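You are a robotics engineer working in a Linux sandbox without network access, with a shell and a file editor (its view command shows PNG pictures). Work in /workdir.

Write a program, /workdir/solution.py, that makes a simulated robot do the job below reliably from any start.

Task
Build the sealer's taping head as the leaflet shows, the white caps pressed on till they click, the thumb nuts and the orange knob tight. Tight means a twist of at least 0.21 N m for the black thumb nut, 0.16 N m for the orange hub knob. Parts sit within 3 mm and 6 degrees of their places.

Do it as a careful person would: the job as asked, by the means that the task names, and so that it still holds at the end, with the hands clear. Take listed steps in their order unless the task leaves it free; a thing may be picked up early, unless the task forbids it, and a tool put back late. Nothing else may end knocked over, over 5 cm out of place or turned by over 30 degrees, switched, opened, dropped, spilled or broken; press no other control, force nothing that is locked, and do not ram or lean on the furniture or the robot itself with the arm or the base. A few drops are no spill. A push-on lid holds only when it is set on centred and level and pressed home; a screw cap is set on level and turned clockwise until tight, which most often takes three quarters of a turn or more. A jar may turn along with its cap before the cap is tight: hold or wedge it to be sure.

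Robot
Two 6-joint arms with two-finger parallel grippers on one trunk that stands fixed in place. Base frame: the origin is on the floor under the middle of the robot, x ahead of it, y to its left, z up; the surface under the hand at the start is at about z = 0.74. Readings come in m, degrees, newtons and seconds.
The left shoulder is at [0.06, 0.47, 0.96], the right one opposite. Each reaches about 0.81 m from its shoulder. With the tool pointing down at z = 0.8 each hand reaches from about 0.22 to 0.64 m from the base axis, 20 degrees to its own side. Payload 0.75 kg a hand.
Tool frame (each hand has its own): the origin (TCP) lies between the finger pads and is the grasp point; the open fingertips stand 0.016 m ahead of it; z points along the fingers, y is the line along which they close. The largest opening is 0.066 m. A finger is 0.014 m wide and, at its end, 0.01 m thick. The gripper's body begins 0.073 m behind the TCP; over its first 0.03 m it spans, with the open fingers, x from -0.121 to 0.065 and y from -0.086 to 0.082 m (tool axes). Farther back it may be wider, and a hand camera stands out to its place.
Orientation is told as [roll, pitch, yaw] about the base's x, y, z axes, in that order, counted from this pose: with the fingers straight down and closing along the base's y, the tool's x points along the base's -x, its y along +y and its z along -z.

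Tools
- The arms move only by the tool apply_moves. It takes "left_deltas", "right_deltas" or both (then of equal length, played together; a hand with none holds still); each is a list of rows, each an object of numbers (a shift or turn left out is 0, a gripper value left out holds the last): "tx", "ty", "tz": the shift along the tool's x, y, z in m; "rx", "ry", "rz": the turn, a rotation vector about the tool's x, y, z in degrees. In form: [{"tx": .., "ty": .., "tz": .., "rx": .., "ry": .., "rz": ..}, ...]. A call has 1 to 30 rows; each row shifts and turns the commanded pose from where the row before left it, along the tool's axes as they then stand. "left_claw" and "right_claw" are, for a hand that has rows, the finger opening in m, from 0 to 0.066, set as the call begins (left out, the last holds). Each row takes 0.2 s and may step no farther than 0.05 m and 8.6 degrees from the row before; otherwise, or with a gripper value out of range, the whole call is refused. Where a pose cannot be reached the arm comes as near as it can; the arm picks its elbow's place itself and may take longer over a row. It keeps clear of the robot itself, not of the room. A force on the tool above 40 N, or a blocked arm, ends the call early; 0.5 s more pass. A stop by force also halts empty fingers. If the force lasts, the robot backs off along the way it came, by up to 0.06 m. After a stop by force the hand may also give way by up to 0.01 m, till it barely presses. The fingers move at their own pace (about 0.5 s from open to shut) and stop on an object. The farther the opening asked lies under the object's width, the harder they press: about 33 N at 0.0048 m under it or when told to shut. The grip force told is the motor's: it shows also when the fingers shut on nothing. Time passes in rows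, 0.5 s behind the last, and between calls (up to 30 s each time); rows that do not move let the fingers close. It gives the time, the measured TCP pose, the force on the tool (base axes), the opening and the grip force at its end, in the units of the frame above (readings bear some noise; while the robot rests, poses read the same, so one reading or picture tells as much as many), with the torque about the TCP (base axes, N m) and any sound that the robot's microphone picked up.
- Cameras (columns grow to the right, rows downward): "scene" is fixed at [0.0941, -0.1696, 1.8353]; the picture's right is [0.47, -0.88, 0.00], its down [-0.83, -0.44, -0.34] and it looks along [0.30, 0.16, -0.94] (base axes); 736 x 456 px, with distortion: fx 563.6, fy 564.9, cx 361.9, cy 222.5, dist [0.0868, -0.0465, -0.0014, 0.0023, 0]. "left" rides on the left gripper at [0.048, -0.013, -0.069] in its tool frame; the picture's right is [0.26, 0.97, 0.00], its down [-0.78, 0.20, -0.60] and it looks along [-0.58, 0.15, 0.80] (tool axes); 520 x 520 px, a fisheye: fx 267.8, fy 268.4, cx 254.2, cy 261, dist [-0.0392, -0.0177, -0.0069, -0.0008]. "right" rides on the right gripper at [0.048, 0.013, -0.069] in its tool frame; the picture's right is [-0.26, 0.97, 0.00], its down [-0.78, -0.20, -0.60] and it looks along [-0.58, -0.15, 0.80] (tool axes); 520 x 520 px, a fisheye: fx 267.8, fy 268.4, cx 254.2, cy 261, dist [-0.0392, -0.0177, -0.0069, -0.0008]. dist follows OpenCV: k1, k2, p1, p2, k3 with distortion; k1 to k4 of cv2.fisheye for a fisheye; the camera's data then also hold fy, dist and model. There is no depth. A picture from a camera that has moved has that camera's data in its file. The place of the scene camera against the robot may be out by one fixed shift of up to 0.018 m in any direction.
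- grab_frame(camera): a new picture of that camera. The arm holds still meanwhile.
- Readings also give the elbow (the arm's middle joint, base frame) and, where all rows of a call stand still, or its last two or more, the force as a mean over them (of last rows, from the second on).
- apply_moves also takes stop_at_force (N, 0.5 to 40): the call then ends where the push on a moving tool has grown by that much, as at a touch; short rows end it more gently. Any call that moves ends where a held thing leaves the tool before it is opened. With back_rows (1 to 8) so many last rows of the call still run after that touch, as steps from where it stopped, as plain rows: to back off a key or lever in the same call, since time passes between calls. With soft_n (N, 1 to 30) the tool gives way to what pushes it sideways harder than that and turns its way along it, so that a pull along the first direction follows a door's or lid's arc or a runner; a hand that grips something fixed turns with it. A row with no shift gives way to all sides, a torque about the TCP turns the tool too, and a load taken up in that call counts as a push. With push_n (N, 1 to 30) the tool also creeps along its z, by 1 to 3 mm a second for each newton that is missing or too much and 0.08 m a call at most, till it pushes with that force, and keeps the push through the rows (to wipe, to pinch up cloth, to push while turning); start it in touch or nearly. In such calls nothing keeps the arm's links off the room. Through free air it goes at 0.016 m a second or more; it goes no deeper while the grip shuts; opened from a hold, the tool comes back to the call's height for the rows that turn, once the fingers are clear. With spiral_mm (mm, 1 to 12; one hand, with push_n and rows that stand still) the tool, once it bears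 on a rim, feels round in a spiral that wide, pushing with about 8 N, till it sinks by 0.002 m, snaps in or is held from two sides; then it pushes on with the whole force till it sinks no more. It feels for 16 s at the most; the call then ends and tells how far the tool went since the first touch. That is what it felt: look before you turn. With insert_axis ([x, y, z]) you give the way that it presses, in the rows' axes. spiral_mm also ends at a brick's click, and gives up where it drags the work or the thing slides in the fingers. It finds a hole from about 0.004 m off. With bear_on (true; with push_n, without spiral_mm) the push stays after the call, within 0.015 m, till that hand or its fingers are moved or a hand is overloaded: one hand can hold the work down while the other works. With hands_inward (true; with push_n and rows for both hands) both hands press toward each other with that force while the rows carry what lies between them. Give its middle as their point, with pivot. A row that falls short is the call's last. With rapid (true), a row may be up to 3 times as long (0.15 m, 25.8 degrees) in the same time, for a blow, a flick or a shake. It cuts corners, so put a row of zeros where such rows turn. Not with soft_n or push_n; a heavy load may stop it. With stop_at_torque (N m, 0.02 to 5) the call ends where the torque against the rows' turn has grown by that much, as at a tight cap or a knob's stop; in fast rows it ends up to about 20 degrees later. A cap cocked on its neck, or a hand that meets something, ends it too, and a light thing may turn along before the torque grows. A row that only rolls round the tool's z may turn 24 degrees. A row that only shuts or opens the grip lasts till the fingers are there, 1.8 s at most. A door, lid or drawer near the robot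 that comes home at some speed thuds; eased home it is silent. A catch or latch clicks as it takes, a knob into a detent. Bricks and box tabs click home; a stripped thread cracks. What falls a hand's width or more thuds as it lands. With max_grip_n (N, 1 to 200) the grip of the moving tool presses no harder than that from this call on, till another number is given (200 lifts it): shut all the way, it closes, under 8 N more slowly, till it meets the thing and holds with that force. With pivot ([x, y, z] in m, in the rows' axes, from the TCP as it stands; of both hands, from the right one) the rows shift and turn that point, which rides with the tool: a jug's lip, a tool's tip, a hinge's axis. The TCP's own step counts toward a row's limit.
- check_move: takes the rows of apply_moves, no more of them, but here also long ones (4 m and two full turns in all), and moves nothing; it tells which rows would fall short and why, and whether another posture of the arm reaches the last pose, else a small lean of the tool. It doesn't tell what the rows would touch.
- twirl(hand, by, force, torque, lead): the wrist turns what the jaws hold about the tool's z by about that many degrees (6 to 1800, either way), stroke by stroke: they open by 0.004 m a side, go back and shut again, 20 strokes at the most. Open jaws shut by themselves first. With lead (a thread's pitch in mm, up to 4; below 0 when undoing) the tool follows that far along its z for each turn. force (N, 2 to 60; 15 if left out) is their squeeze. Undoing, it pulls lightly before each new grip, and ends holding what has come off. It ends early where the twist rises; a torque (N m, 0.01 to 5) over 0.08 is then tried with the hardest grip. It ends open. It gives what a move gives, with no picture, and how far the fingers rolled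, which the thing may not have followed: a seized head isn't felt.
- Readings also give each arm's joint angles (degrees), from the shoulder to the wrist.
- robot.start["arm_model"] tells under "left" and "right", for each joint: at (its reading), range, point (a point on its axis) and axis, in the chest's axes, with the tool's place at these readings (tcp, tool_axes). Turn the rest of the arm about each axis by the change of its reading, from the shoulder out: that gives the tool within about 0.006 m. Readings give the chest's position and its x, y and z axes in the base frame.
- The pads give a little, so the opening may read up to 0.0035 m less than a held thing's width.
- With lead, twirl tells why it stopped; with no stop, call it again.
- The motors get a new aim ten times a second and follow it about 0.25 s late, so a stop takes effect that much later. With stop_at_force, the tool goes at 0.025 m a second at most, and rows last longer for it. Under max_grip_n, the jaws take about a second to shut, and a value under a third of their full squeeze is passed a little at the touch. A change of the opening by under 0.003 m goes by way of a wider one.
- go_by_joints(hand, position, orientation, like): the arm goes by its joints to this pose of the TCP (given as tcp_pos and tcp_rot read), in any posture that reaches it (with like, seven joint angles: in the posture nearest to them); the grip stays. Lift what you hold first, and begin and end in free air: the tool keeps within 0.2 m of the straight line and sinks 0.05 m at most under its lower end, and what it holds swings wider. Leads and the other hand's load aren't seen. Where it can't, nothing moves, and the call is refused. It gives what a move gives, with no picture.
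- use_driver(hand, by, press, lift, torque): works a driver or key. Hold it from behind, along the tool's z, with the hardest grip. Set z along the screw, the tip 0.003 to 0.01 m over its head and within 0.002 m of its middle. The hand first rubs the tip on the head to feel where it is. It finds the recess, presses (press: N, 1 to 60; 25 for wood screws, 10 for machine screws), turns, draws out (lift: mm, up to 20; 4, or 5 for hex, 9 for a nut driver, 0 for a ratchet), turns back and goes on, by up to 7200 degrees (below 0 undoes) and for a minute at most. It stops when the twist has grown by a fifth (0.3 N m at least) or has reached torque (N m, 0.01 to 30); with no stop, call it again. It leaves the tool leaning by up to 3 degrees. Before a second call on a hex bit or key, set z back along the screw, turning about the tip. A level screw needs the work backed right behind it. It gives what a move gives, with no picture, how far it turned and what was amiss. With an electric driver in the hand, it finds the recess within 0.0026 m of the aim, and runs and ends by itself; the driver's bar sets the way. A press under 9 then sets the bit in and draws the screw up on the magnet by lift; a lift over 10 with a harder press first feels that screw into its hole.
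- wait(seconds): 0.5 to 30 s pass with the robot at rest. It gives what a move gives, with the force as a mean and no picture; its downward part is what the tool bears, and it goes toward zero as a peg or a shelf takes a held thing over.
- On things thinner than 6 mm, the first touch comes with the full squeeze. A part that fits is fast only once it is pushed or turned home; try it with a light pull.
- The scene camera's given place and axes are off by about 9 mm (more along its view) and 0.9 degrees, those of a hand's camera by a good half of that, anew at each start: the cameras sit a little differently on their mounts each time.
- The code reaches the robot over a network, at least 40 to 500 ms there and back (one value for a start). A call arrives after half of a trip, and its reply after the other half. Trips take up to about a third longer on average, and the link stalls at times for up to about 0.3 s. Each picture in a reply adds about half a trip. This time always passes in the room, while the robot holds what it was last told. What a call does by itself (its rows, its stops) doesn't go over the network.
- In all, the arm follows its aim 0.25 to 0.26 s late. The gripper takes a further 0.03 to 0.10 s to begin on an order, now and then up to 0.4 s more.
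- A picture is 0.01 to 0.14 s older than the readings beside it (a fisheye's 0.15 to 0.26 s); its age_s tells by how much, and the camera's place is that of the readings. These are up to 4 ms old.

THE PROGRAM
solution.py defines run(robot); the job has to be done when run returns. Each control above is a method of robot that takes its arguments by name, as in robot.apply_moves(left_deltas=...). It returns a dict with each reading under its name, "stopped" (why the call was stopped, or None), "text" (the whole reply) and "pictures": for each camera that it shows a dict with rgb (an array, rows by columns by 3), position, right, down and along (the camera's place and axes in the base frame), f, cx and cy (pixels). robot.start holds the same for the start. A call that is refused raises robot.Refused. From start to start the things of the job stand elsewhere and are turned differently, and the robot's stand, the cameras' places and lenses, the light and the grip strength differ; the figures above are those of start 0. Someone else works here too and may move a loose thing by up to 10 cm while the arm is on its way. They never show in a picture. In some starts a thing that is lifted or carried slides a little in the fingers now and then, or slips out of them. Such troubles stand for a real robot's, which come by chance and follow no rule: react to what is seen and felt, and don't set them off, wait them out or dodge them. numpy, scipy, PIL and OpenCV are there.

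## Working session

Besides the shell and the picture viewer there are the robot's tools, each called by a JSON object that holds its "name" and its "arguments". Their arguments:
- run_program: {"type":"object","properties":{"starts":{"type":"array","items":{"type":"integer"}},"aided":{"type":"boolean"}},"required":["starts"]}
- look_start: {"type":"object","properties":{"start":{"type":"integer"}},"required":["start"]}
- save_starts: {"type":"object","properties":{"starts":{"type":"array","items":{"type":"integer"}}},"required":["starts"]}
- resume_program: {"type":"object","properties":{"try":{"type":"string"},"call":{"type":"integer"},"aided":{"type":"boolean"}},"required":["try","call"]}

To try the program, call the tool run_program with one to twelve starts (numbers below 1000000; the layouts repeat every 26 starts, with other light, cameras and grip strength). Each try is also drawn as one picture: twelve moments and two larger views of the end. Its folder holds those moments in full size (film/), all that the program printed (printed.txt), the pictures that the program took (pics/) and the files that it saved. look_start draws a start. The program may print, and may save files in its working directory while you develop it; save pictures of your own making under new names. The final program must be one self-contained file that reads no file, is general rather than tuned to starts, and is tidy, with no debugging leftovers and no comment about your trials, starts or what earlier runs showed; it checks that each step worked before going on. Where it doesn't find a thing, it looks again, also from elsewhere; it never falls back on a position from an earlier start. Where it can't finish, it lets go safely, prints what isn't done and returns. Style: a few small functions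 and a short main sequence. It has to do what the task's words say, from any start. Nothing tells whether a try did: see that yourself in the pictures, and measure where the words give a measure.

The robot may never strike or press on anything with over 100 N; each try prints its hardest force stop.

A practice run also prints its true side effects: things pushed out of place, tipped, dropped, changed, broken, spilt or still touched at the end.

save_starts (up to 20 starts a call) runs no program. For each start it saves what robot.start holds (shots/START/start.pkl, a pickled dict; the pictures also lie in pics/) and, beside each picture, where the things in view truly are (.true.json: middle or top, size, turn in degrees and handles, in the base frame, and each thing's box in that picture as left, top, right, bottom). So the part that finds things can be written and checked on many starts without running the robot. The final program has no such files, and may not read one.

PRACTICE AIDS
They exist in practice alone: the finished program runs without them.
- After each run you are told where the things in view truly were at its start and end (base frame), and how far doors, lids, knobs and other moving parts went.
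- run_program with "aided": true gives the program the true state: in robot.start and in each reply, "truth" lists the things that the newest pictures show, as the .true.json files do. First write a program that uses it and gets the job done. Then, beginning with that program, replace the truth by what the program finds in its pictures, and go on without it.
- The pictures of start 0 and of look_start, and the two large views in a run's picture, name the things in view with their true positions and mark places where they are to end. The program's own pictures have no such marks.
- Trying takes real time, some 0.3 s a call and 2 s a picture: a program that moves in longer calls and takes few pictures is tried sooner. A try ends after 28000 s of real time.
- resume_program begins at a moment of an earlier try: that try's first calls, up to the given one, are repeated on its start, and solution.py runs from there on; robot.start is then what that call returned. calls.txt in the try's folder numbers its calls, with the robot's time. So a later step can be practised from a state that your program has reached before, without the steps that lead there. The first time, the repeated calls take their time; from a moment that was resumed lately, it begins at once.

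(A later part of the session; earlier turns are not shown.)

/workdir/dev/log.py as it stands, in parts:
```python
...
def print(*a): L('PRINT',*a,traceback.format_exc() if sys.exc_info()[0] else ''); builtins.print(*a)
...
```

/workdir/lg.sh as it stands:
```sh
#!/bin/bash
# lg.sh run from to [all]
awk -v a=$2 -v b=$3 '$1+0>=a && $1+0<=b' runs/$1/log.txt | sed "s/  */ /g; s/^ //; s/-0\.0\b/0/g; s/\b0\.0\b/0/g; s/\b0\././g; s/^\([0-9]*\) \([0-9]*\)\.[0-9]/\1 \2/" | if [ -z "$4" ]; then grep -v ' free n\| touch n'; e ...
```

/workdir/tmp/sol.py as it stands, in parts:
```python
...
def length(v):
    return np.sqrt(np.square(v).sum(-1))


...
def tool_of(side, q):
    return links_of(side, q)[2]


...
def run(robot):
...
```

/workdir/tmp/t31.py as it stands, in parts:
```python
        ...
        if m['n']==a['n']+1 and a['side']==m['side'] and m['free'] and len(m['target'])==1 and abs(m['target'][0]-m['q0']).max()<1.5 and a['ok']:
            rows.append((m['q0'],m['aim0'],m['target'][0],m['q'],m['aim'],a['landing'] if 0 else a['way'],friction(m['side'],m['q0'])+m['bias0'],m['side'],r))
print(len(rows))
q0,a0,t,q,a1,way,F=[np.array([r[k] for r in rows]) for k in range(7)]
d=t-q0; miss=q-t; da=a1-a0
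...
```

View /workdir/tmp/m0.png

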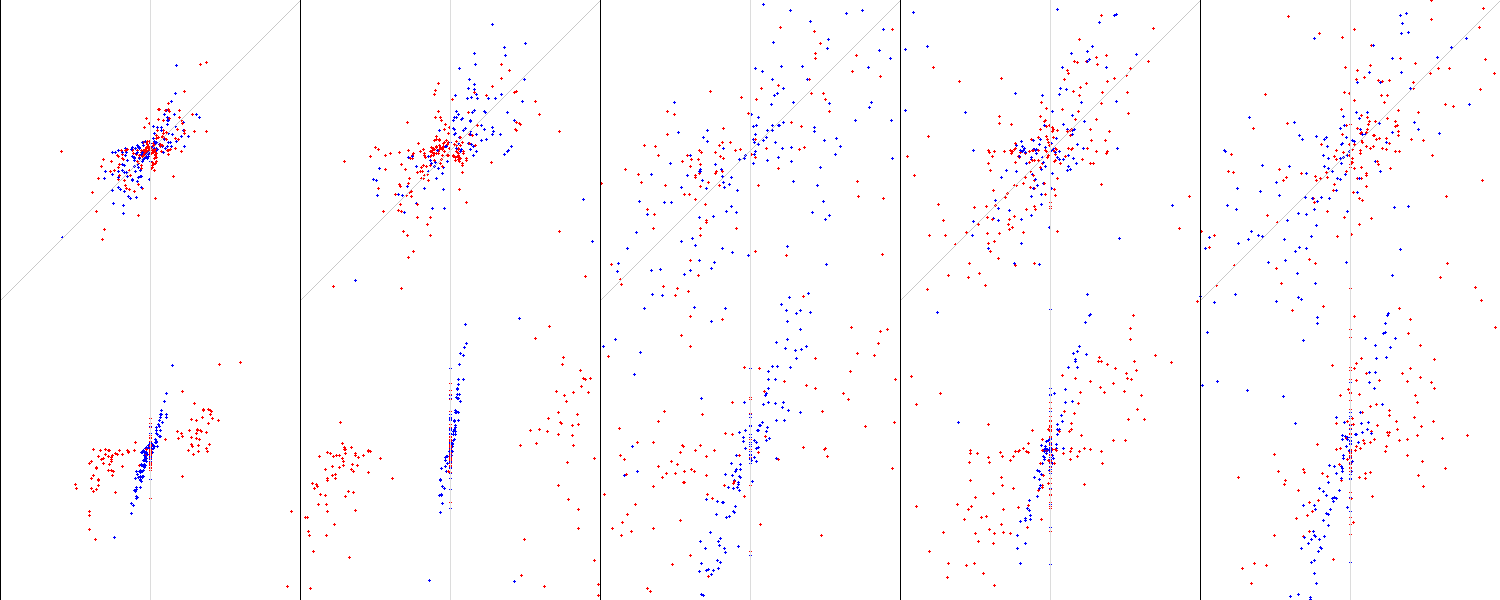

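```bash
cd /workdir/tmp; sed -i "s/m\['q'\],m\['aim'\],a\['landing'\]/m['q'],m['sent'][-1],a['landing']/" t31.py; python3 t31.py; python3 - <<'EOF'
from t31 import *
dq=q-q0
for j in range(6):
    same=(abs(da[:,j])>1e-6)&(way[:,j]==np.where(d[:,j]>0,0,1)); idle=abs(da[:,j])<1e-6
    A=np.c_[da[same,j],d[same,j],np.sign(d[same,j])]; c,res,*_=np.linalg.lstsq(A,dq[same,j],rcond=None); print(j,'same: dq ~ da,d,sign',c,'res %.3f'%np.sqrt(res/same.sum())[0],'idle sd %.3f n %d'%(dq[idle,j].std(),idle.sum()))
k=np.argsort([r[7] for r in rows]); 
print(np.corrcoef(miss.T))
E=np.array([(tool_of(r[7],r[3])-tool_of(r[7],r[2]))[:3,3] for r in rows]); print('tcp miss sd',E.std(0),'lateral pct',np.percentile(length(E[:,:2]),[25,50,75,90]))
EOF
```

```text
275
joint 0 |d| med 0.06 same 97 over -0.00 sd 0.08 | rev 72 over -0.01 sd 0.09 | unk 24 over -0.02 sd 0.12 | idle 82 drift sd 0.05
joint 1 |d| med 0.13 same 61 over 0.01 sd 0.20 | rev 57 over -0.08 sd 0.23 | unk 30 over -0.03 sd 0.27 | idle 127 drift sd 0.14
joint 2 |d| med 0.26 same 128 over 0.04 sd 0.34 | rev 109 over -0.04 sd 0.40 | unk 9 over -0.13 sd 0.61 | idle 29 drift sd 0.25
joint 3 |d| med 0.11 same 74 over 0.04 sd 0.20 | rev 88 over 0.02 sd 0.19 | unk 35 over -0.00 sd 0.18 | idle 78 drift sd 0.16
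joint 4 |d| med 0.16 same 97 over 0.07 sd 0.31 | rev 89 over -0.04 sd 0.24 | unk 25 over -0.04 sd 0.30 | idle 64 drift sd 0.21
joint 5 |d| med 0.14 same 96 over 0.06 sd 0.23 | rev 93 over -0.03 sd 0.24 | unk 23 over 0.02 sd 0.22 | idle 63 drift sd 0.16
275
0 same: dq ~ da,d,sign [0.34 0.44 0.03] res 0.076 idle sd 0.050 n 82
1 same: dq ~ da,d,sign [0.99 0.05 0.1 ] res 0.191 idle sd 0.144 n 127
2 same: dq ~ da,d,sign [-0.26  0.87  0.14] res 0.334 idle sd 0.245 n 29
3 same: dq ~ da,d,sign [ 3.43 -0.4  -0.07] res 0.184 idle sd 0.157 n 78Traceback (most recent call last):
  File "<stdin>", line 5, in <module>
IndexError: index 0 is out of bounds for axis 0 with size 0
```

```bash
cd /workdir; cat > so.sh <<'EOF'
#!/bin/bash
# so.sh run... : insertion attempts
for r in "$@"; do awk -v r=${r#*start} '/MOVE/{k=$4; if($5 ~ /^(arm|roller)/) k=k substr($5,1,1); sub(/\(.*/,"",k); for(i=5;i<14;i++) if($i=="left"||$i=="right") h=substr($i,1,1)} /SLIP_ON|START_THREAD/{s=$0; sub(/.*(SLIP_ON|START_THREAD) /,"",s); n=$1; sp=""} /first touch/{sp="SP"} /  -> /{if(s!=""){t=$0; sub(/.*-> /,"",t); sub(/ F\[.*/,"",t); print k,r":"n,h,s,sp,t; s=""}}' runs/$r/log.txt; done | sed 's/True/ok/; s/False/FAIL/; s/-0\.0/0/g; s/\b0\././g' | sort -s -k1,1 | awk '{k=$1; $1=""; printf "%s%s", (k!=p? "\n"k":" : " |"), $0; p=k} END{print ""}'
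EOF
chmod +x so.sh; ./so.sh $(cd runs; ls -d 016_*)
```

```text
blacka: 17:79 l 3 [-.7 -.2 59.4] ok [-.6 .4 50.5] | 22:97 l 3 [-.3 -.4 59.9] ok [0 .2 50.5] | 5:83 l 3 [-1.1 -.1 60.9] ok [.2 -.3 50.1] | 6:82 l 3 [.6 -.3 60.1] ok [.6 -.3 51.3]
blackr: 17:254 r 3 [.2 .6 54.8] ok [-.7 .0 46.3] | 22:279 r 3 [.8 -.1 55.9] SP FAIL [2.1 -.7 50.2] | 22:291 r 4 [-.1 .4 55.6] ok [-.4 -1.1 45.0] | 5:244 r 3 [.2 -.6 54.7] SP FAIL [.4 -4.1 50.9] | 5:255 r 4 [.1 .7 56.3] SP FAIL [1.3 -1.4 51.2] | 5:269 r 6 [-.2 -1.1 57.1] SP FAIL [3.7 -9.2 51.3] | 5:300 r 3 [.6 -.2 54.8] SP ok [1.3 -1.9 -.6]
bluea: 17:142 r 3 [-.3 -.1 59.1] ok [-.5 .3 49.2] | 22:126 l 3 [1.5 2.4 59.3] SP FAIL [-.1 17.6 7.5] | 22:137 l 4 [.2 .8 59.8] SP ok [1.8 2.8 35.9] | 22:178 r 3 [.3 .2 59.9] ok [0 .1 50.6] | 5:112 l 3 [-.8 1.0 64.1] ok [2.2 -1.0 47.5]
cap: 17:278 r 3 [-.2 .6 11.3] ok [-.7 .6 3.3] | 17:316 r 3 [.1 .1 10.5] ok [.0 .5 1.9] | 22:318 r 3 [1.7 2.0 8.9] SP FAIL [.1 -8.8 8.1]
cover: 13:399 l 3 [-.8 -.4 15.6] ok [.2 .3 8.0] | 14:388 l 3 [.3 .6 15.3] ok [-.3 1.0 4.9] | 16:163 l 3 [.1 .5 15.1] ok [.0 .1 5.5] | 2:193 l 3 [-.5 -.6 14.8] ok [-.1 .3 5.6]
hub: 13:90 r 3 [.2 -.5 79.4] ok [.4 -.7 71.8] | 14:98 r 3 [-.5 -.7 79.3] ok [-.5 -.7 71.5] | 16:338 r 3 [.4 .1 79.7] ok [1.0 -.8 68.2] | 2:539 l 3 [.1 -.4 81.1] ok [-.9 -.1 69.2]
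knob: 13:172 r 0 [-1.0 .1 11.8] ok [-1.2 -.3 10.4] | 14:154 r 0 [0 -.2 13.4] ok [-.4 .1 9.8] | 16:393 r 0 [.7 -.2 13.0] ok [.5 .9 6.5]
link: 17:173 l 3 [.4 0 18.5] SP ok [3.1 .2 -.1] | 22:206 l 3 [-.3 .0 18.3] ok [-.8 -1.3 11.1] | 5:164 l 3 [-.4 -1.2 20.9] ok [-.9 -1.3 10.6]
nut: 13:421 r 0 [0 -.4 12.3] ok [-1.1 1.5 7.9] | 14:414 r 0 [-.7 -1.0 10.3] ok [-2.0 -.5 8.8] | 16:190 r 0 [1.0 1.4 18.2] FAIL [.7 8.3 17.6] | 16:207 r 3 [-1.9 -1.3 8.9] SP ok [.4 -.8 8.0] | 2:217 l 0 [-.4 -.4 11.4] FAIL [-.2 -.4 19.1] | 2:230 l 3 [.0 -.3 11.4] SP ok [.2 .6 6.5]
redr: 17:218 r 3 [-.4 -.5 56.1] SP FAIL [-.8 -3.5 51.6] | 17:229 r 4 [-.3 .0 56.6] SP ok [-1.1 -1.0 -.4] | 22:243 r 3 [-1.1 -1.7 58.6] SP FAIL [-3.9 3.2 51.1] | 22:253 r 4 [.1 .3 56.1] SP ok [-2.4 .3 -.6] | 5:220 r 3 [.5 .3 54.7] SP ok [-.1 -3.6 -.2]
roll: 13:145 r 3 [.1 -.2 45.4] ok [-.1 0 35.5] | 14:130 l 3 [.2 -1.0 46.3] ok [-.8 -1.0 32.8] | 16:368 l 3 [-.7 -.2 45.2] ok [1.5 1.0 34.7] | 2:570 l 3 [.5 -.8 44.7] ok [-.8 -.7 31.7]
tube: 13:312 r 3 [.4 -.2 75.5] ok [-.7 -.2 65.0] | 13:341 r 3 [.2 .5 76.3] ok [.6 .8 66.4] | 13:371 r 3 [-.9 -1.1 74.7] SP ok [.6 2.6 -.9] | 14:310 r 3 [.4 0 77.2] ok [0 -.2 66.2] | 14:335 r 3 [-.2 .0 75.4] ok [.0 .1 66.5] | 14:363 r 3 [-.2 .5 76.1] ok [-.2 .3 66.9] | 16:80 r 3 [0 .1 74.1] ok [.4 -.1 68.7] | 16:105 r 3 [-.6 .5 75.2] ok [-.5 .4 65.1] | 16:131 r 3 [-.1 -.1 75.3] ok [.5 -.7 67.0] | 2:85 l 3 [.2 -.1 74.4] ok [.1 -.5 68.0] | 2:115 r 3 [.4 .3 76.1] ok [.1 .5 63.9] | 2:145 r 3 [1.3 -.7 74.2] SP ok [1.1 .2 -1.4]
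```

```bash
cd /workdir; W=170 ./lg.sh 016_start17 272 330 all | grep -v 'cam v\|fit blue\|fit black' | head -70
```

```text
272 684 fit cap v272 moved [.6 0 -.2][.1 -.2 0] sup .40/70 at [340.5 3.7 852.6] 
273 687 r free n3 to [343.1 4.6 833.6] miss [-1.0 -.6 .3][.1 .4 -.3] F[.9 3.2 3.0] T[-.27 .05 -.03]
274 687 fit cap v274 moved [0 0 .1][0 0 0] sup .39/71 at [341.4 3.8 839.9] 
275 689 r touch n2 to [343.1 4.7 825.6] miss [-.8 -.1 -.4][0 .1 -.1] F[.7 1.9 4.1] T[-.17 .23 -.02]
276 691 r free n1 to [343.1 4.7 825.6] miss [-.9 -.8 -2.3][-.3 .3 -.1] F[-9.8 -15.1 -.4] T[.26 -.05 -.04]
277 692 r free n1 to [343.1 4.7 825.6] miss [1.2 1.2 2.1][.3 -.3 .2] F[.2 1.5 -4.5] T[.18 -.01 .00]
278 694 r free n1 to [343.1 4.7 825.6] miss [.5 -.4 -.3][0 0 0] F[1.5 3.9 3.4] T[-.22 .14 .01]
278 694 SLIP_ON 3 [-.2 .6 11.3]
279 696 r touch n4 to [343.5 4.3 815.6] miss [.5 .3 1.7][0 -.1 0] F[1.6 2.4 4.4] T[-.20 .17 .04]
279 696 -> True [-.7 .6 3.3] F[1.6 2.4 4.4] T[-.20 .17 .04]
279 696 LOWER
280 697 r touch n1 to [344.0 4.6 813.0] miss [-.2 -.1 1.9][-.1 .1 0] F[-6.6 -11.0 4.9] T[-.01 .03 .01]
280 697 lowered [-.5 .6 .9] for 0 F[-6.6 -11.0 4.9] T[-.01 .03 .01]
281 698 EXAMINE
282 700 r free n2 to [345.8 4.6 857.7] miss [.2 -1.7 -1.1][-.1 .1 -.2] F[-1.0 -1.0 -6.6] T[.27 -.05 .03]
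284 707 r free n24 to [322.6 -29.6 920.0] miss [0 1.3 3.1][.5 -.2 .2] F[6.7 12.8 -.7] T[.01 -.08 -.01]
285 707 fit cap v285 moved [-.1 .5 2.5][-.2 .2 0] sup .54/81 at [343.1 4.8 822.5] 
285 707 ON cap
285 707 PRESS_HOME
285 707 REACH_FOR
287 716 r free n26 to [300.0 -560.0 1020.0] miss [.7 .1 2.5][-.3 -.2 -.2] F[9.3 -2.6 2.6] T[-.02 -.24 .01]
289 725 l free n34 to [341.3 5.1 891.3] miss [-1.9 -1.3 -.8][.1 .4 0] F[-8.0 13.6 .2] T[-.01 .06 .00]
291 727 call left_claw=0 gap 0 grip 22.3 F[1.5 -2.7 3.1] T[.16 .18 .04] 
291 727 l free n2 to [341.3 5.1 875.3] miss [2.0 -.6 3.9][-.2 -.1 -.1] F[1.5 -2.7 3.1] T[.16 .18 .04]
292 729 l free n1 to [341.3 5.1 875.3] miss [1.1 -.2 .6][-.1 0 -.1] F[2.0 -2.1 3.5] T[.15 .17 -.01]
293 730 l touch n3 to [341.8 5.0 863.6] miss [0 .5 -1.2][-.2 -.1 -.1] F[-.4 .8 4.0] T[.19 .16 -.01]
294 732 l touch n3 to [341.3 5.1 851.3] miss [-.9 1.0 -1.8][.4 .1 .4] F[-3.1 5.7 1.9] T[-.03 -.03 .04]
295 734 l free n1 to [341.3 5.1 851.3] miss [.2 -.5 -.2][-.2 0 -.1] F[4.2 -5.5 -3.7] T[.03 -.01 .02]
296 735 l touch n1 to [341.5 4.6 846.6] miss [.6 0 2.8][-.3 -.1 -.1] F[1.1 -2.7 4.5] T[.21 .11 -.01]
297 736 l touch n1 to [341.1 4.6 842.1] miss [-.7 .5 2.8][0 0 -.2] F[-7.9 13.0 3.1] T[-.18 -.13 -.05]
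298 737 l touch n1 to [341.9 4.2 837.6] miss [-.6 -.3 7.0][-.2 .1 -.1] F[-8.9 12.5 6.0] T[.25 .11 -.01]
299 738 call gap 0 grip 22.7 F[2.7 -7.1 15.5] T[.35 .14 .01] heard: snap
299 738 l touch n1 to [342.0 4.7 833.1] miss [.8 -3.1 10.4][-.9 -.3 .2] F[2.7 -7.1 15.5] T[.35 .14 .01]
299 738 pushed to [342.8 1.6 843.5] F[2.7 -7.1 15.5] T[.35 .14 .01]
299 738 EXAMINE
300 745 l free n24 to [322.0 39.4 920.0] miss [1.4 .5 -.1][.3 0 .6] F[7.8 -12.3 -1.0] T[-.02 .07 -.05]
301 745 fit cap v301 moved [0 -.2 .7][.4 -.1 0] sup .53/80 at [337.7 14.4 820.8] 
301 745 DONE cap
301 745 MOVE cap(436 -553 746 t0L s0.53) right cost .5 open 36 tilt 0>-2 tcp [1.4 1.4 18.5] final [340.8 -107.4 814.0]
302 753 l free n25 to [300.0 560.0 1020.0] miss [1.4 .3 2.2][.2 0 0] F[9.0 2.1 2.3] T[.04 -.22 .03]
303 757 r free n13 to [436.9 -551.7 838.4] miss [-3.9 -.4 -.3][-.3 .4 -.1] F[-7.2 2.0 2.3] T[.08 .23 -.10]
304 757 fit cap v304 moved [.6 0 .1][0 0 0] sup .63/80 at [436.1 -553.1 746.1] 
305 760 r free n4 to [437.5 -551.7 780.5] miss [-1.8 .1 0][0 .5 .3] F[2.4 -.8 3.8] T[.01 .29 .00]
306 760 fit cap v306 moved [-.1 0 .4][0 -.1 0] sup .67/79 at [436.1 -553.1 746.5] 
307 762 r touch n3 to [436.6 -551.6 769.8] miss [-.2 -1.4 -1.1][0 .1 -.1] F[3.1 -1.7 3.1] T[.15 .22 -.04]
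308 763 r touch n2 to [437.5 -551.7 759.0] miss [.3 .8 .2][0 -.1 -.5] F[3.4 -.5 3.7] T[-.02 .24 .00]
309 764 call right_claw=0 max_grip_n=200 gap 17.2 grip 29.8 F[-2.1 1.8 2.3] T[-.04 -.27 -.02] 
309 764 AIM_AT
311 775 r free n39 to [340.8 -107.4 847.6] miss [0 -3.0 2.0][0 -.2 0] F[-.7 -.2 -4.9] T[.19 -.20 .01]
312 775 fit cap v312 moved [.3 .1 .1][.2 -.4 0] sup .39/67 at [340.4 -109.6 855.8] 
313 778 r free n4 to [340.7 -107.8 833.4] miss [-2.1 -1.0 .9][0 -.2 -.1] F[1.7 .8 4.0] T[-.15 .21 -.03]
314 778 fit cap v314 moved [.1 0 -.1][.1 .1 0] sup .35/67 at [337.6 -108.0 840.6] 
315 781 r touch n3 to [341.0 -107.9 824.7] miss [-1.3 -.3 -1.4][-.2 .1 -.1] F[-7.1 -8.4 .4] T[-.25 .11 .01]
316 783 r free n1 to [341.0 -107.9 824.7] miss [-.1 0 -.8][-.1 .1 -.1] F[-6.9 -9.2 1.5] T[-.13 -.02 .02]
316 783 SLIP_ON 3 [.1 .1 10.5]
317 785 r touch n3 to [340.9 -107.9 815.1] miss [-.2 -.5 .2][.1 -.1 0] F[1.5 1.6 3.1] T[-.26 .09 -.01]
317 785 -> True [0 .5 1.9] F[1.5 1.6 3.1] T[-.26 .09 -.01]
317 785 LOWER
318 786 r touch n1 to [340.7 -108.3 812.4] miss [.1 .1 1.6][.2 -.1 0] F[1.1 3.3 8.1] T[-.22 .16 .01]
318 786 lowered [0 .4 .6] for 0 F[1.1 3.3 8.1] T[-.22 .16 .01]
319 787 EXAMINE
320 788 r free n2 to [337.2 -109.0 856.8] miss [.2 -.8 -2.1][.2 0 .2] F[-1.2 -.9 -7.0] T[.18 -.16 -.01]
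322 798 r free n34 to [316.5 -139.5 920.0] miss [.1 -.5 -2.0][-.2 .1 0] F[6.2 7.7 -2.2] T[.14 -.03 .01]
323 798 fit cap v323 moved [1.2 .2 5.1][-.3 1.3 0] sup .27/78 at [341.9 -107.0 820.9] 
324 802 r free n9 to [310.5 -261.4 920.0] miss [-.9 -.2 0][0 0 .2] F[5.0 5.1 -1.1] T[-.02 -.05 -.01]
326 806 r free n10 to [409.5 -199.0 920.0] miss [-.2 .6 1.2][-.1 -.1 -.1] F[-9.2 -6.0 -1.8] T[.23 -.16 -.04]
327 806 fit cap v327 moved [0 0 0][0 0 0] sup .00/0 at [349.4 -112.6 801.6] 
327 806 SEARCH_NEAR
328 813 r free n14 to [324.3 -143.6 920.0] miss [.8 -1.1 -.6][.1 .2 .3] F[7.6 8.7 -.5] T[-.22 .08 .03]
330 816 r free n9 to [315.7 -265.4 920.0] miss [-.4 .5 -2.3][0 -.1 .1] F[7.9 6.9 -.3] T[-.18 .22 -.06]
```

```bash
cd /workdir; ls; wc -c src/*; wc -l src/*; ls runs | tail -20
```

```text
build.py
dev
ex1.py
ex2.py
ex3.py
ex4.py
lg.sh
lib0.py
ov.sh
pics
runs
shots
so.sh
solution.py
src
start0
tmp
 9097 src/a_base.py
 3442 src/b_parts.py
11650 src/c_view.py
 2789 src/d_hand.py
 4747 src/e_kinematics.py
13181 src/f_find.py
16551 src/g_plan.py
11938 src/h_arm.py
10569 src/i_bench.py
11349 src/j_skills.py
 4541 src/k_main.py
99854 total
  195 src/a_base.py
   60 src/b_parts.py
  223 src/c_view.py
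   60 src/d_hand.py
  103 src/e_kinematics.py
  217 src/f_find.py
  304 src/g_plan.py
  247 src/h_arm.py
  203 src/i_bench.py
  240 src/j_skills.py
  105 src/k_main.py
 1957 total
012_start9
013_start0
013_start3
014_start2
015_start13
015_start14
015_start16
015_start17
015_start2
015_start22
015_start5
015_start6
016_start13
016_start14
016_start16
016_start17
016_start2
016_start22
016_start5
016_start6
```

```bash
cd /workdir; cat src/a_base.py src/b_parts.py; cat src/k_main.py
```

```text
"""Builds the sealer's taping head. Lengths are in mm and angles in degrees throughout."""
from collections import namedtuple
from contextlib import suppress
from itertools import islice

import cv2
import numpy as np
from scipy.optimize import least_squares
from scipy.spatial.transform import Rotation

cv2.setNumThreads(1)


class Mishap(Exception):
    """A step went wrong and has to be done over."""


class Unfinished(Exception):
    """The job cannot be carried on."""


# ---------------------------------------------------------------- poses

def pose(xyz=(0, 0, 0), rot=np.eye(3)):
    T = np.eye(4)
    T[:3, :3], T[:3, 3] = rot, xyz
    return T


def turn(axes, degrees):
    return Rotation.from_euler(axes, degrees, degrees=True).as_matrix()


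def spin(vector):
    return Rotation.from_rotvec(vector, degrees=True).as_matrix()


def spin_of(rot):
    return Rotation.from_matrix(rot).as_rotvec(degrees=True)


def inv(T):
    return pose(-T[:3, :3].T @ T[:3, 3], T[:3, :3].T)


def put(T, points):
    return np.asarray(points) @ T[:3, :3].T + T[:3, 3]


def length(v):
    return np.sqrt(np.square(v).sum(-1))


def unit(v):
    return v / np.maximum(length(v), 1e-9)[..., None]


def ramp(x, zero, one):
    return np.clip((x - zero) / (one - zero), 0, 1)


def grid(*ranges):
    return np.stack(np.meshgrid(*ranges, indexing='ij'), -1).astype(np.float32)


# ---------------------------------------------------------------- shapes

# An upright prism: the rectangle of half sizes hx, hy around (x, y), grown by the radius r.
Solid = namedtuple('Solid', 'colour r z0 z1 x y hx hy yaw', defaults=(0, 0, 0, 0, 0))
FLUSH = ('hole', 'bush', 'core')
CORNERS = np.array([(1, 1), (-1, 1), (-1, -1), (1, -1), (1, 1)])


def outline(solid, step):
    """Points round a prism's cross-section and their outward normals, in the prism's own axes."""
    corners, points, normals = CORNERS * (solid.hx, solid.hy), [], []
    for k in range(4):
        n = int(round(np.pi / 2 * solid.r / step))
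        angle = (k + (np.arange(n) + .5) / max(n, 1)) * np.pi / 2
        normals.append(np.c_[np.cos(angle), np.sin(angle)])
        points.append(corners[k] + solid.r * normals[-1])
        n = int(length(corners[k + 1] - corners[k]) / step)
        along = (np.arange(n)[:, None] + .5) / max(n, 1)
        normals.append(np.tile(np.roll([(0, 1), (-1, 0), (0, -1), (1, 0)], -k, 0)[0], (n, 1)))
        points.append(corners[k] * (1 - along) + corners[k + 1] * along + solid.r * normals[-1])
    return np.vstack(points), np.vstack(normals)


def surface(solid, step=2):
    """Points all over a prism, in its own axes."""
    ring = outline(solid, min(step, solid.r))[0]
    face = grid(*(np.arange(-half, half, step) for half in (solid.hx + solid.r, solid.hy + solid.r))).reshape(-1, 2)
    face = face[length(np.maximum(abs(face) - (solid.hx, solid.hy), 0)) < solid.r]
    levels = np.linspace(solid.z0, solid.z1, int((solid.z1 - solid.z0) / step) + 2)
    return np.vstack([np.c_[points, np.full(len(points), z)]
                      for points, heights in ((ring, levels), (face, levels[[0, -1]])) for z in heights])


class Shape:
    """A rigid body made of prisms, with sample points on its rims and along its rounded sides."""

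    def __init__(self, *solids):
        self.solids = solids
        self.frames = np.array([pose((s.x, s.y, 0), turn('z', s.yaw)) for s in solids])
        self.sizes = np.array([(s.r, s.z0, s.z1, s.hx, s.hy) for s in solids], float)
        self.flush = np.array([s.colour in FLUSH for s in solids])
        self.colours = np.array([s.colour for s in solids])
        rims, sides = [], []
        for k, (s, frame) in enumerate(zip(solids, self.frames)):
            points, normals = outline(s, np.clip((s.r + max(s.hx, s.hy)) / 8, 1.2, 4))
            ones, rot = np.ones(len(points)), frame[:3, :3]
            for z, up in ((s.z1, 1), (s.z0, -1)):
                rims.append(np.c_[put(frame, np.c_[points, z * ones]), normals @ rot.T[:2], up * ones, k * ones])
            for sx, sy in {tuple(c * np.sign((s.hx, s.hy))) for c in CORNERS} if not self.flush[k] else ():
                sides += [(*put(frame, (sx * s.hx, sy * s.hy, z)), *sx * rot[:2, 0], *sy * rot[:2, 1], way, k)
                          for z in np.arange(s.z0 + 1.5, s.z1 - 1, 2) for way in (-1, 1)]
        self.rims, self.sides = np.vstack(rims), np.array(sides).reshape(-1, 9)
        low, high = self.rims[:, :3].min(0), self.rims[:, :3].max(0)
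        self.centre, self.radius = (low + high) / 2, length(high - low) / 2
        self.skin = np.vstack([put(frame, surface(s)) for s, frame in zip(solids, self.frames) if s.colour not in FLUSH])
        for s in solids:
            if s.colour == 'hole' and s.r > 10:
                self.skin = self.skin[length(self.skin[:, :2]) > s.r]

    def distance(self, points):
        """How far the points are from the body, below zero inside it."""
        least = np.inf
        for (r, z0, z1, hx, hy), frame in zip(self.sizes[~self.flush], self.frames[~self.flush]):
            local = put(inv(frame), points)
            across = abs(local[..., :2]) - (hx, hy)
            across = length(np.maximum(across, 0)) + np.minimum(across.max(-1), 0) - r
            along = np.maximum(z0 - local[..., 2], local[..., 2] - z1)
            outside = np.hypot(np.maximum(across, 0), np.maximum(along, 0))
            least = np.minimum(least, outside + np.minimum(np.maximum(across, along), 0))
        return least

    def probes(self, rot):
        """For the body turned by rot: low points just inside its parts of the main colour, and points beside it."""
        points, side, up, owner = np.split(self.rims, (3, 6, 7), 1)
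        owner = owner[:, 0].astype(int)
        main, depth = self.colours[owner] == self.colours[0], np.diff(self.sizes[owner, 1:3]) * up * (0, 0, 1)
        inside, outside = (np.vstack([(points + step * side - d)[main] for d in (unit(depth), depth / 3)]) for step in (-2, 5))
        outside = np.vstack([outside, (points - 3 * side + 6 * unit(depth))[main]])
        beside = abs(np.vstack([side[main], side[main], unit(depth)[main]]) @ rot[2]) < .75
        inside, outside = inside @ rot.T, outside[beside & (self.distance(outside) > 3)] @ rot.T
        if self.colours[0] == 'steel':
            inside = inside[inside[:, 2] > inside[:, 2].max() - 4]
        top = (points @ rot[2]).min() + 66
        return [np.random.default_rng(0).permutation(a[a[:, 2] < top])[:80] for a in (inside, outside)]

    def edges(self, eye):
        """The edge points that face the eye: place, outward normal, prism, and whether it is an outline."""
        points, side, up, owner = np.split(self.rims, (3, 6, 7), 1)
        owner, sight = owner[:, 0].astype(int), eye - points
        face, flank = sight[:, 2] * up[:, 0] > 0, ((sight * side).sum(1) > 0) & ~self.flush[owner]
        normals = unit(np.cross(sight, np.cross((0, 0, 1), side)))
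        normals *= np.sign((normals * np.where(face[:, None], side, up * (0, 0, 1))).sum(1))[:, None]
        rims = [a[face | flank] for a in (points, normals, owner, face != flank)]
        centres, first, second, way, owner = np.split(self.sides, (3, 5, 7, 8), 1)
        owner, sight = owner[:, 0].astype(int), eye[:2] - centres[:, :2]
        radius = self.sizes[owner, 0]
        angle = np.arctan2(sight[:, 1], sight[:, 0]) + way[:, 0] * np.arccos(np.minimum(radius / length(sight), 1))
        normals = np.c_[np.cos(angle), np.sin(angle), 0 * angle]
        keep = (radius < length(sight)) & ((normals[:, :2] * first).sum(1) >= 0) & ((normals[:, :2] * second).sum(1) >= 0)
        sides = [a[keep] for a in (centres + radius[:, None] * normals, normals, owner, keep)]
        return [np.concatenate(pair) for pair in zip(rims, sides)]

    def hides(self, eye, points, owner=-1):
        """Which of the points lie behind or inside the body, seen from the eye."""
        r, z0, z1, hx, hy = self.sizes.T[..., None]
        start = np.einsum('kji,kj->ki', self.frames[:, :3, :3], eye - self.frames[:, :3, 3])[:, None]
        way = (points - eye) @ self.frames[:, :3, :3]
        slab = (np.array([z0 + .3, z1 - .3]) - start[..., 2]) / (way[..., 2] + 1e-9)
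        enter, leave = np.maximum(slab.min(0), 0), np.minimum(slab.max(0), 1)
        half, start, way = np.stack([hx, hy], -1), start[..., :2], way[..., :2]
        scaled = way / (half + r[..., None]) ** 2
        nearest = np.clip(-(start * scaled).sum(-1) / ((way * scaled).sum(-1) + 1e-9), enter, leave)
        inside = length(np.maximum(abs(start + nearest[..., None] * way) - half, 0)) < r - .3
        other = np.arange(len(r))[:, None] != owner
        return ((enter < leave) & inside & other)[~self.flush].any(0)


class Thing:
    """A body of one of the known kinds at a pose in the base frame."""

    def __init__(self, kind, T):
        self.kind, self.T, self.loose, self.support, self.level = kind, T, kind not in FURNITURE, 0, False

    @property
    def shape(self):
        return SHAPES[self.kind]

    @property
    def centre(self):
        return put(self.T, self.shape.centre)


# ---------------------------------------------------------------- the parts, each with z = 0 at its foot

TABLE = 740
POSTS = [(38, 134), (38, -134), (-39, 12)]
AXLES = [(37, 58), (27, 0), (33, -58)]
PIVOTS = [(-15, 100), (-15, -100)]
MAST = (135, -30)
AXLE_AT, BLACK_PIN_AT, BLUE_PIN_AT, LINK_HOLE_AT = 85, -32, 34.5, 103


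def roller(colour, radius, height, bore, *more):
    return Shape(Solid(colour, radius, 0, height), Solid('hole', bore, 0, height), *more)


def rubber_roller(colour):
    return Shape(Solid(colour, 24, 1.2, 48.8), Solid('bush', 10.4, 0, 50), Solid('hole', 5.6, 0, 50))


def swing_arm(colour, pin):
    tail = min(pin, 0)
    return Shape(Solid(colour, 8.9, 0, 5.8, (AXLE_AT + tail) / 2, 0, (AXLE_AT - tail) / 2),
                 Solid(colour, 10.9, 0, 55.8), Solid('hole', 5.8, 0, 55.8),
                 Solid('steel', 4.9, 6, 57.6, AXLE_AT), Solid('steel', 2.7, 58, 65.6, AXLE_AT),
                 Solid('steel', 5.8, 6, 13.8, pin), Solid('steel', 2.9, 14, 28.5, pin))


SHAPES = {
    'plate': Shape(
        Solid('yellow', 8, 12.3, 15.8, 0, 0, 47, 142), Solid('grey', 1, 0, 11.8, 0, 0, 49, 179),
        Solid('grey', 8, 12, 15.8, 102, -30, 46, 14), Solid('steel', 3.8, 16, 91.5, *MAST),
        *(Solid('steel', 3.8, 16, 87.7, *at) for at in POSTS),
        *(Solid('steel', 3.9, 16, 71.6, *at) for at in AXLES),
        *(Solid('steel', 4.9, 16, 71.7, *at) for at in PIVOTS),
        *(Solid('steel', 2.4, 16, 25.4, x, side * y) for x, y in ((-28, 74.5), (-43.5, 99.5)) for side in (1, -1)),
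        *(Solid('steel', 2, 16, 20.2, 3, side * 160.5, 6, 13.5) for side in (1, -1))),
    'board': Shape(Solid('wood', .5, 0, 9.5, 0, 0, 164, 99),
                   *(Solid('wood', 2.6, 9.5, 27.5, x, y) for x in (0, 66, 132) for y in (-66, 0, 66) if x or y > 0)),
    'leaflet': Shape(Solid('white', .5, 0, 1, 0, 0, 149.5, 209.5)),
    'rack': Shape(*(Solid('white', 1, 0, 15.3, x, 0, 6, 84) for x in (65, -65)), Solid('white', .5, 0, 4, 0, 0, 60, 11.3)),
    'cover': Shape(
        Solid('yellow', 8, 0, 3.8, 0, 0, 47, 142), Solid('ruddy', 6, 4, 16, 10), Solid('ruddy', 10.9, 16, 33.6, 10),
        Solid('bush', 1, 3.5, 3.9, -27, -79, 12, 33), *(Solid('hole', 4.6, 0, 3.8, *at) for at in POSTS)),
    'roll': Shape(Solid('brown', 57.9, 0, 48), Solid('core', 40.5, 0, 48), Solid('hole', 37.6, 0, 48)),
    'hub': Shape(Solid('black', 44.9, 0, 3.6), Solid('black', 10.9, 3.6, 65.4), Solid('hole', 4.4, 0, 65.4),
                 *(Solid('black', 2, 3.6, 45.2, *turn('z', a)[:2, 0] * 22, 13, 0, a) for a in (90, 210, 330))),
    'black arm': swing_arm('black', BLACK_PIN_AT),
    'blue arm': swing_arm('blue', BLUE_PIN_AT),
    'link': Shape(Solid('grey', 8.9, 0, 8.8, 0, 0, LINK_HOLE_AT),
                  *(Solid('hole', 4.2, 0, 8.8, side * LINK_HOLE_AT) for side in (1, -1))),
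    'red roller': rubber_roller('red'),
    'black roller': rubber_roller('black'),
    'brass roller': roller('brass', 13.8, 53.3, 4.7),
    'white roller': roller('white', 11.9, 53.6, 4.6),
    'knob': Shape(Solid('orange', 17, 7, 19), Solid('orange', 9.4, 0, 7), Solid('hole', 4.3, 0, 19),
                  *(Solid('orange', 6, 7, 18.2, *turn('z', a)[:2, 0] * 13.4) for a in range(0, 360, 60))),
    'nut': Shape(Solid('black', 13.6, 6.5, 15.7), Solid('black', 8.9, 0, 6.5), Solid('hole', 4.2, 0, 15.7)),
    'cap': Shape(Solid('white', 8.9, 0, 12.1), Solid('hole', 3.6, 0, 8)),
    'tube': roller('steel', 7.9, 59.6, 4.4)}


# ---------------------------------------------------------------- the job

def is_shut_in(bench, thing, newcomer):
    """Whether the newcomer would touch the thing or keep the fingers from it."""
    gap = newcomer.shape.distance(put(inv(newcomer.T) @ thing.T, thing.shape.skin[::5])).min()
    return gap < 6 or gap < 90 and bench.planner(thing, newcomers=[newcomer]).effort > bench.planner(thing).effort + 1.5


def next_move(bench, seat, cleared):
    """The next move toward filling the seat: one that clears the way, or else one of a part that belongs there."""
    def plan(thing, without=None):
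        return bench.planner(thing, without).onto(seat.T, seat.entry, bench.spots(thing))

    def nearness(other):
        return min(other.shape.distance(put(inv(other.T), place)) for place in (move.thing.centre, seat.part.centre))

    move = min(map(plan, bench.loose(seat.kind)), key=lambda move: move.cost + length(move.thing.centre - seat.T[:3, 3]) / 400)
    others = [other for other in bench.scene if other.loose and other is not move.thing and cleared.count(other) < 2]
    in_the_way = [other for other in others if is_shut_in(bench, other, seat.part)]
    if np.isinf(move.cost):
        in_the_way += sorted(sorted(others, key=nearness)[:4], key=lambda other: plan(move.thing, other).cost)
    for other in in_the_way:
        away = bench.planner(other).away(bench.spots(other))
        if np.isfinite(away.cost):
            cleared.append(other)
            return away
    return move


def carry_out(bench, move, seat):
    """Picks the thing up and puts it on the table or on the seat."""
    if np.isinf(move.cost):
        raise Mishap(f'the hands cannot get the {seat.kind} to its place')
    picked, clicks = pick(bench, move), move.arm.clicks
    if picked and not move.final:
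        put_down(bench, move.arm, move.target)
    elif picked:
        put_on(bench, move.arm, seat, inv(seat.T) @ move.target)
        seat.done = seat.kind == 'cap' and move.arm.clicks > clicks
        examine(bench, seat, move.thing, move.arm)


def recover(bench, seat, thing):
    """After a mishap with a thing: empties the hand and finds out where the thing is."""
    holders = [arm for arm in bench.arms if arm.held]
    x, y, z = on_seat(seat, holders[0]) if holders else (inv(seat.T) @ thing.T)[:3, 3]
    at_seat = thing.kind == seat.kind and np.hypot(x, y) < 8
    for arm in holders:
        if arm.grips(thing.kind) and not (at_seat and z < seat.entry + 2):
            return set_aside(bench, arm)
        arm.let_go()
    return examine(bench, seat, thing) if at_seat else bench.relocate(thing)


def fit_part(bench, seat):
    """Brings a part to its seat and makes it fast there. Till a step has worked, its thing's place is in doubt."""
    cleared, in_doubt, trouble = [], None, 'it took too many moves'
    for arm in bench.arms:
        arm.bad_poses = []
    for _ in range(18):
        try:
            if in_doubt:
                recover(bench, seat, in_doubt)
            elif seat.part in bench.scene:
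                in_doubt = seat.part
                examine(bench, seat, seat.part, (press_home if seat.kind == 'cap' else tighten)(bench, seat))
            else:
                move = next_move(bench, seat, cleared)
                in_doubt = move.thing
                carry_out(bench, move, seat)
            in_doubt = None
            if seat.done:
                return
        except Mishap as mishap:
            trouble = mishap
            for arm in bench.arms:
                arm.bad_poses.append(arm.tool)
    raise Unfinished(f'the {seat.kind} could not be fitted: {trouble}')


def stand_back(bench):
    """Puts down what is held and takes both hands away from the work."""
    for arm in 2 * bench.arms:
        with suppress(Mishap):
            if arm.held:
                set_aside(bench, arm) if arm.grips(arm.held.kind) else arm.let_go()
            bench.park(arm)


def run(robot):
    bench = Bench(robot)
    try:
        bench.survey()
        for stage in bench.stages:
            for seat in stage:
                fit_part(bench, seat)
            straight = centre_swings(bench)
        print('The taping head is built' + ('.' if straight else ', but its swing arms are not in the middle of their travel.'))
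    except Exception as trouble:
        missing = [seat.kind for seat in bench.seats if not seat.done] if bench.stages else ['all parts']
        print(f'Not finished: {trouble}. Not fitted: {", ".join(missing)}.')
    finally:
        stand_back(bench)
```

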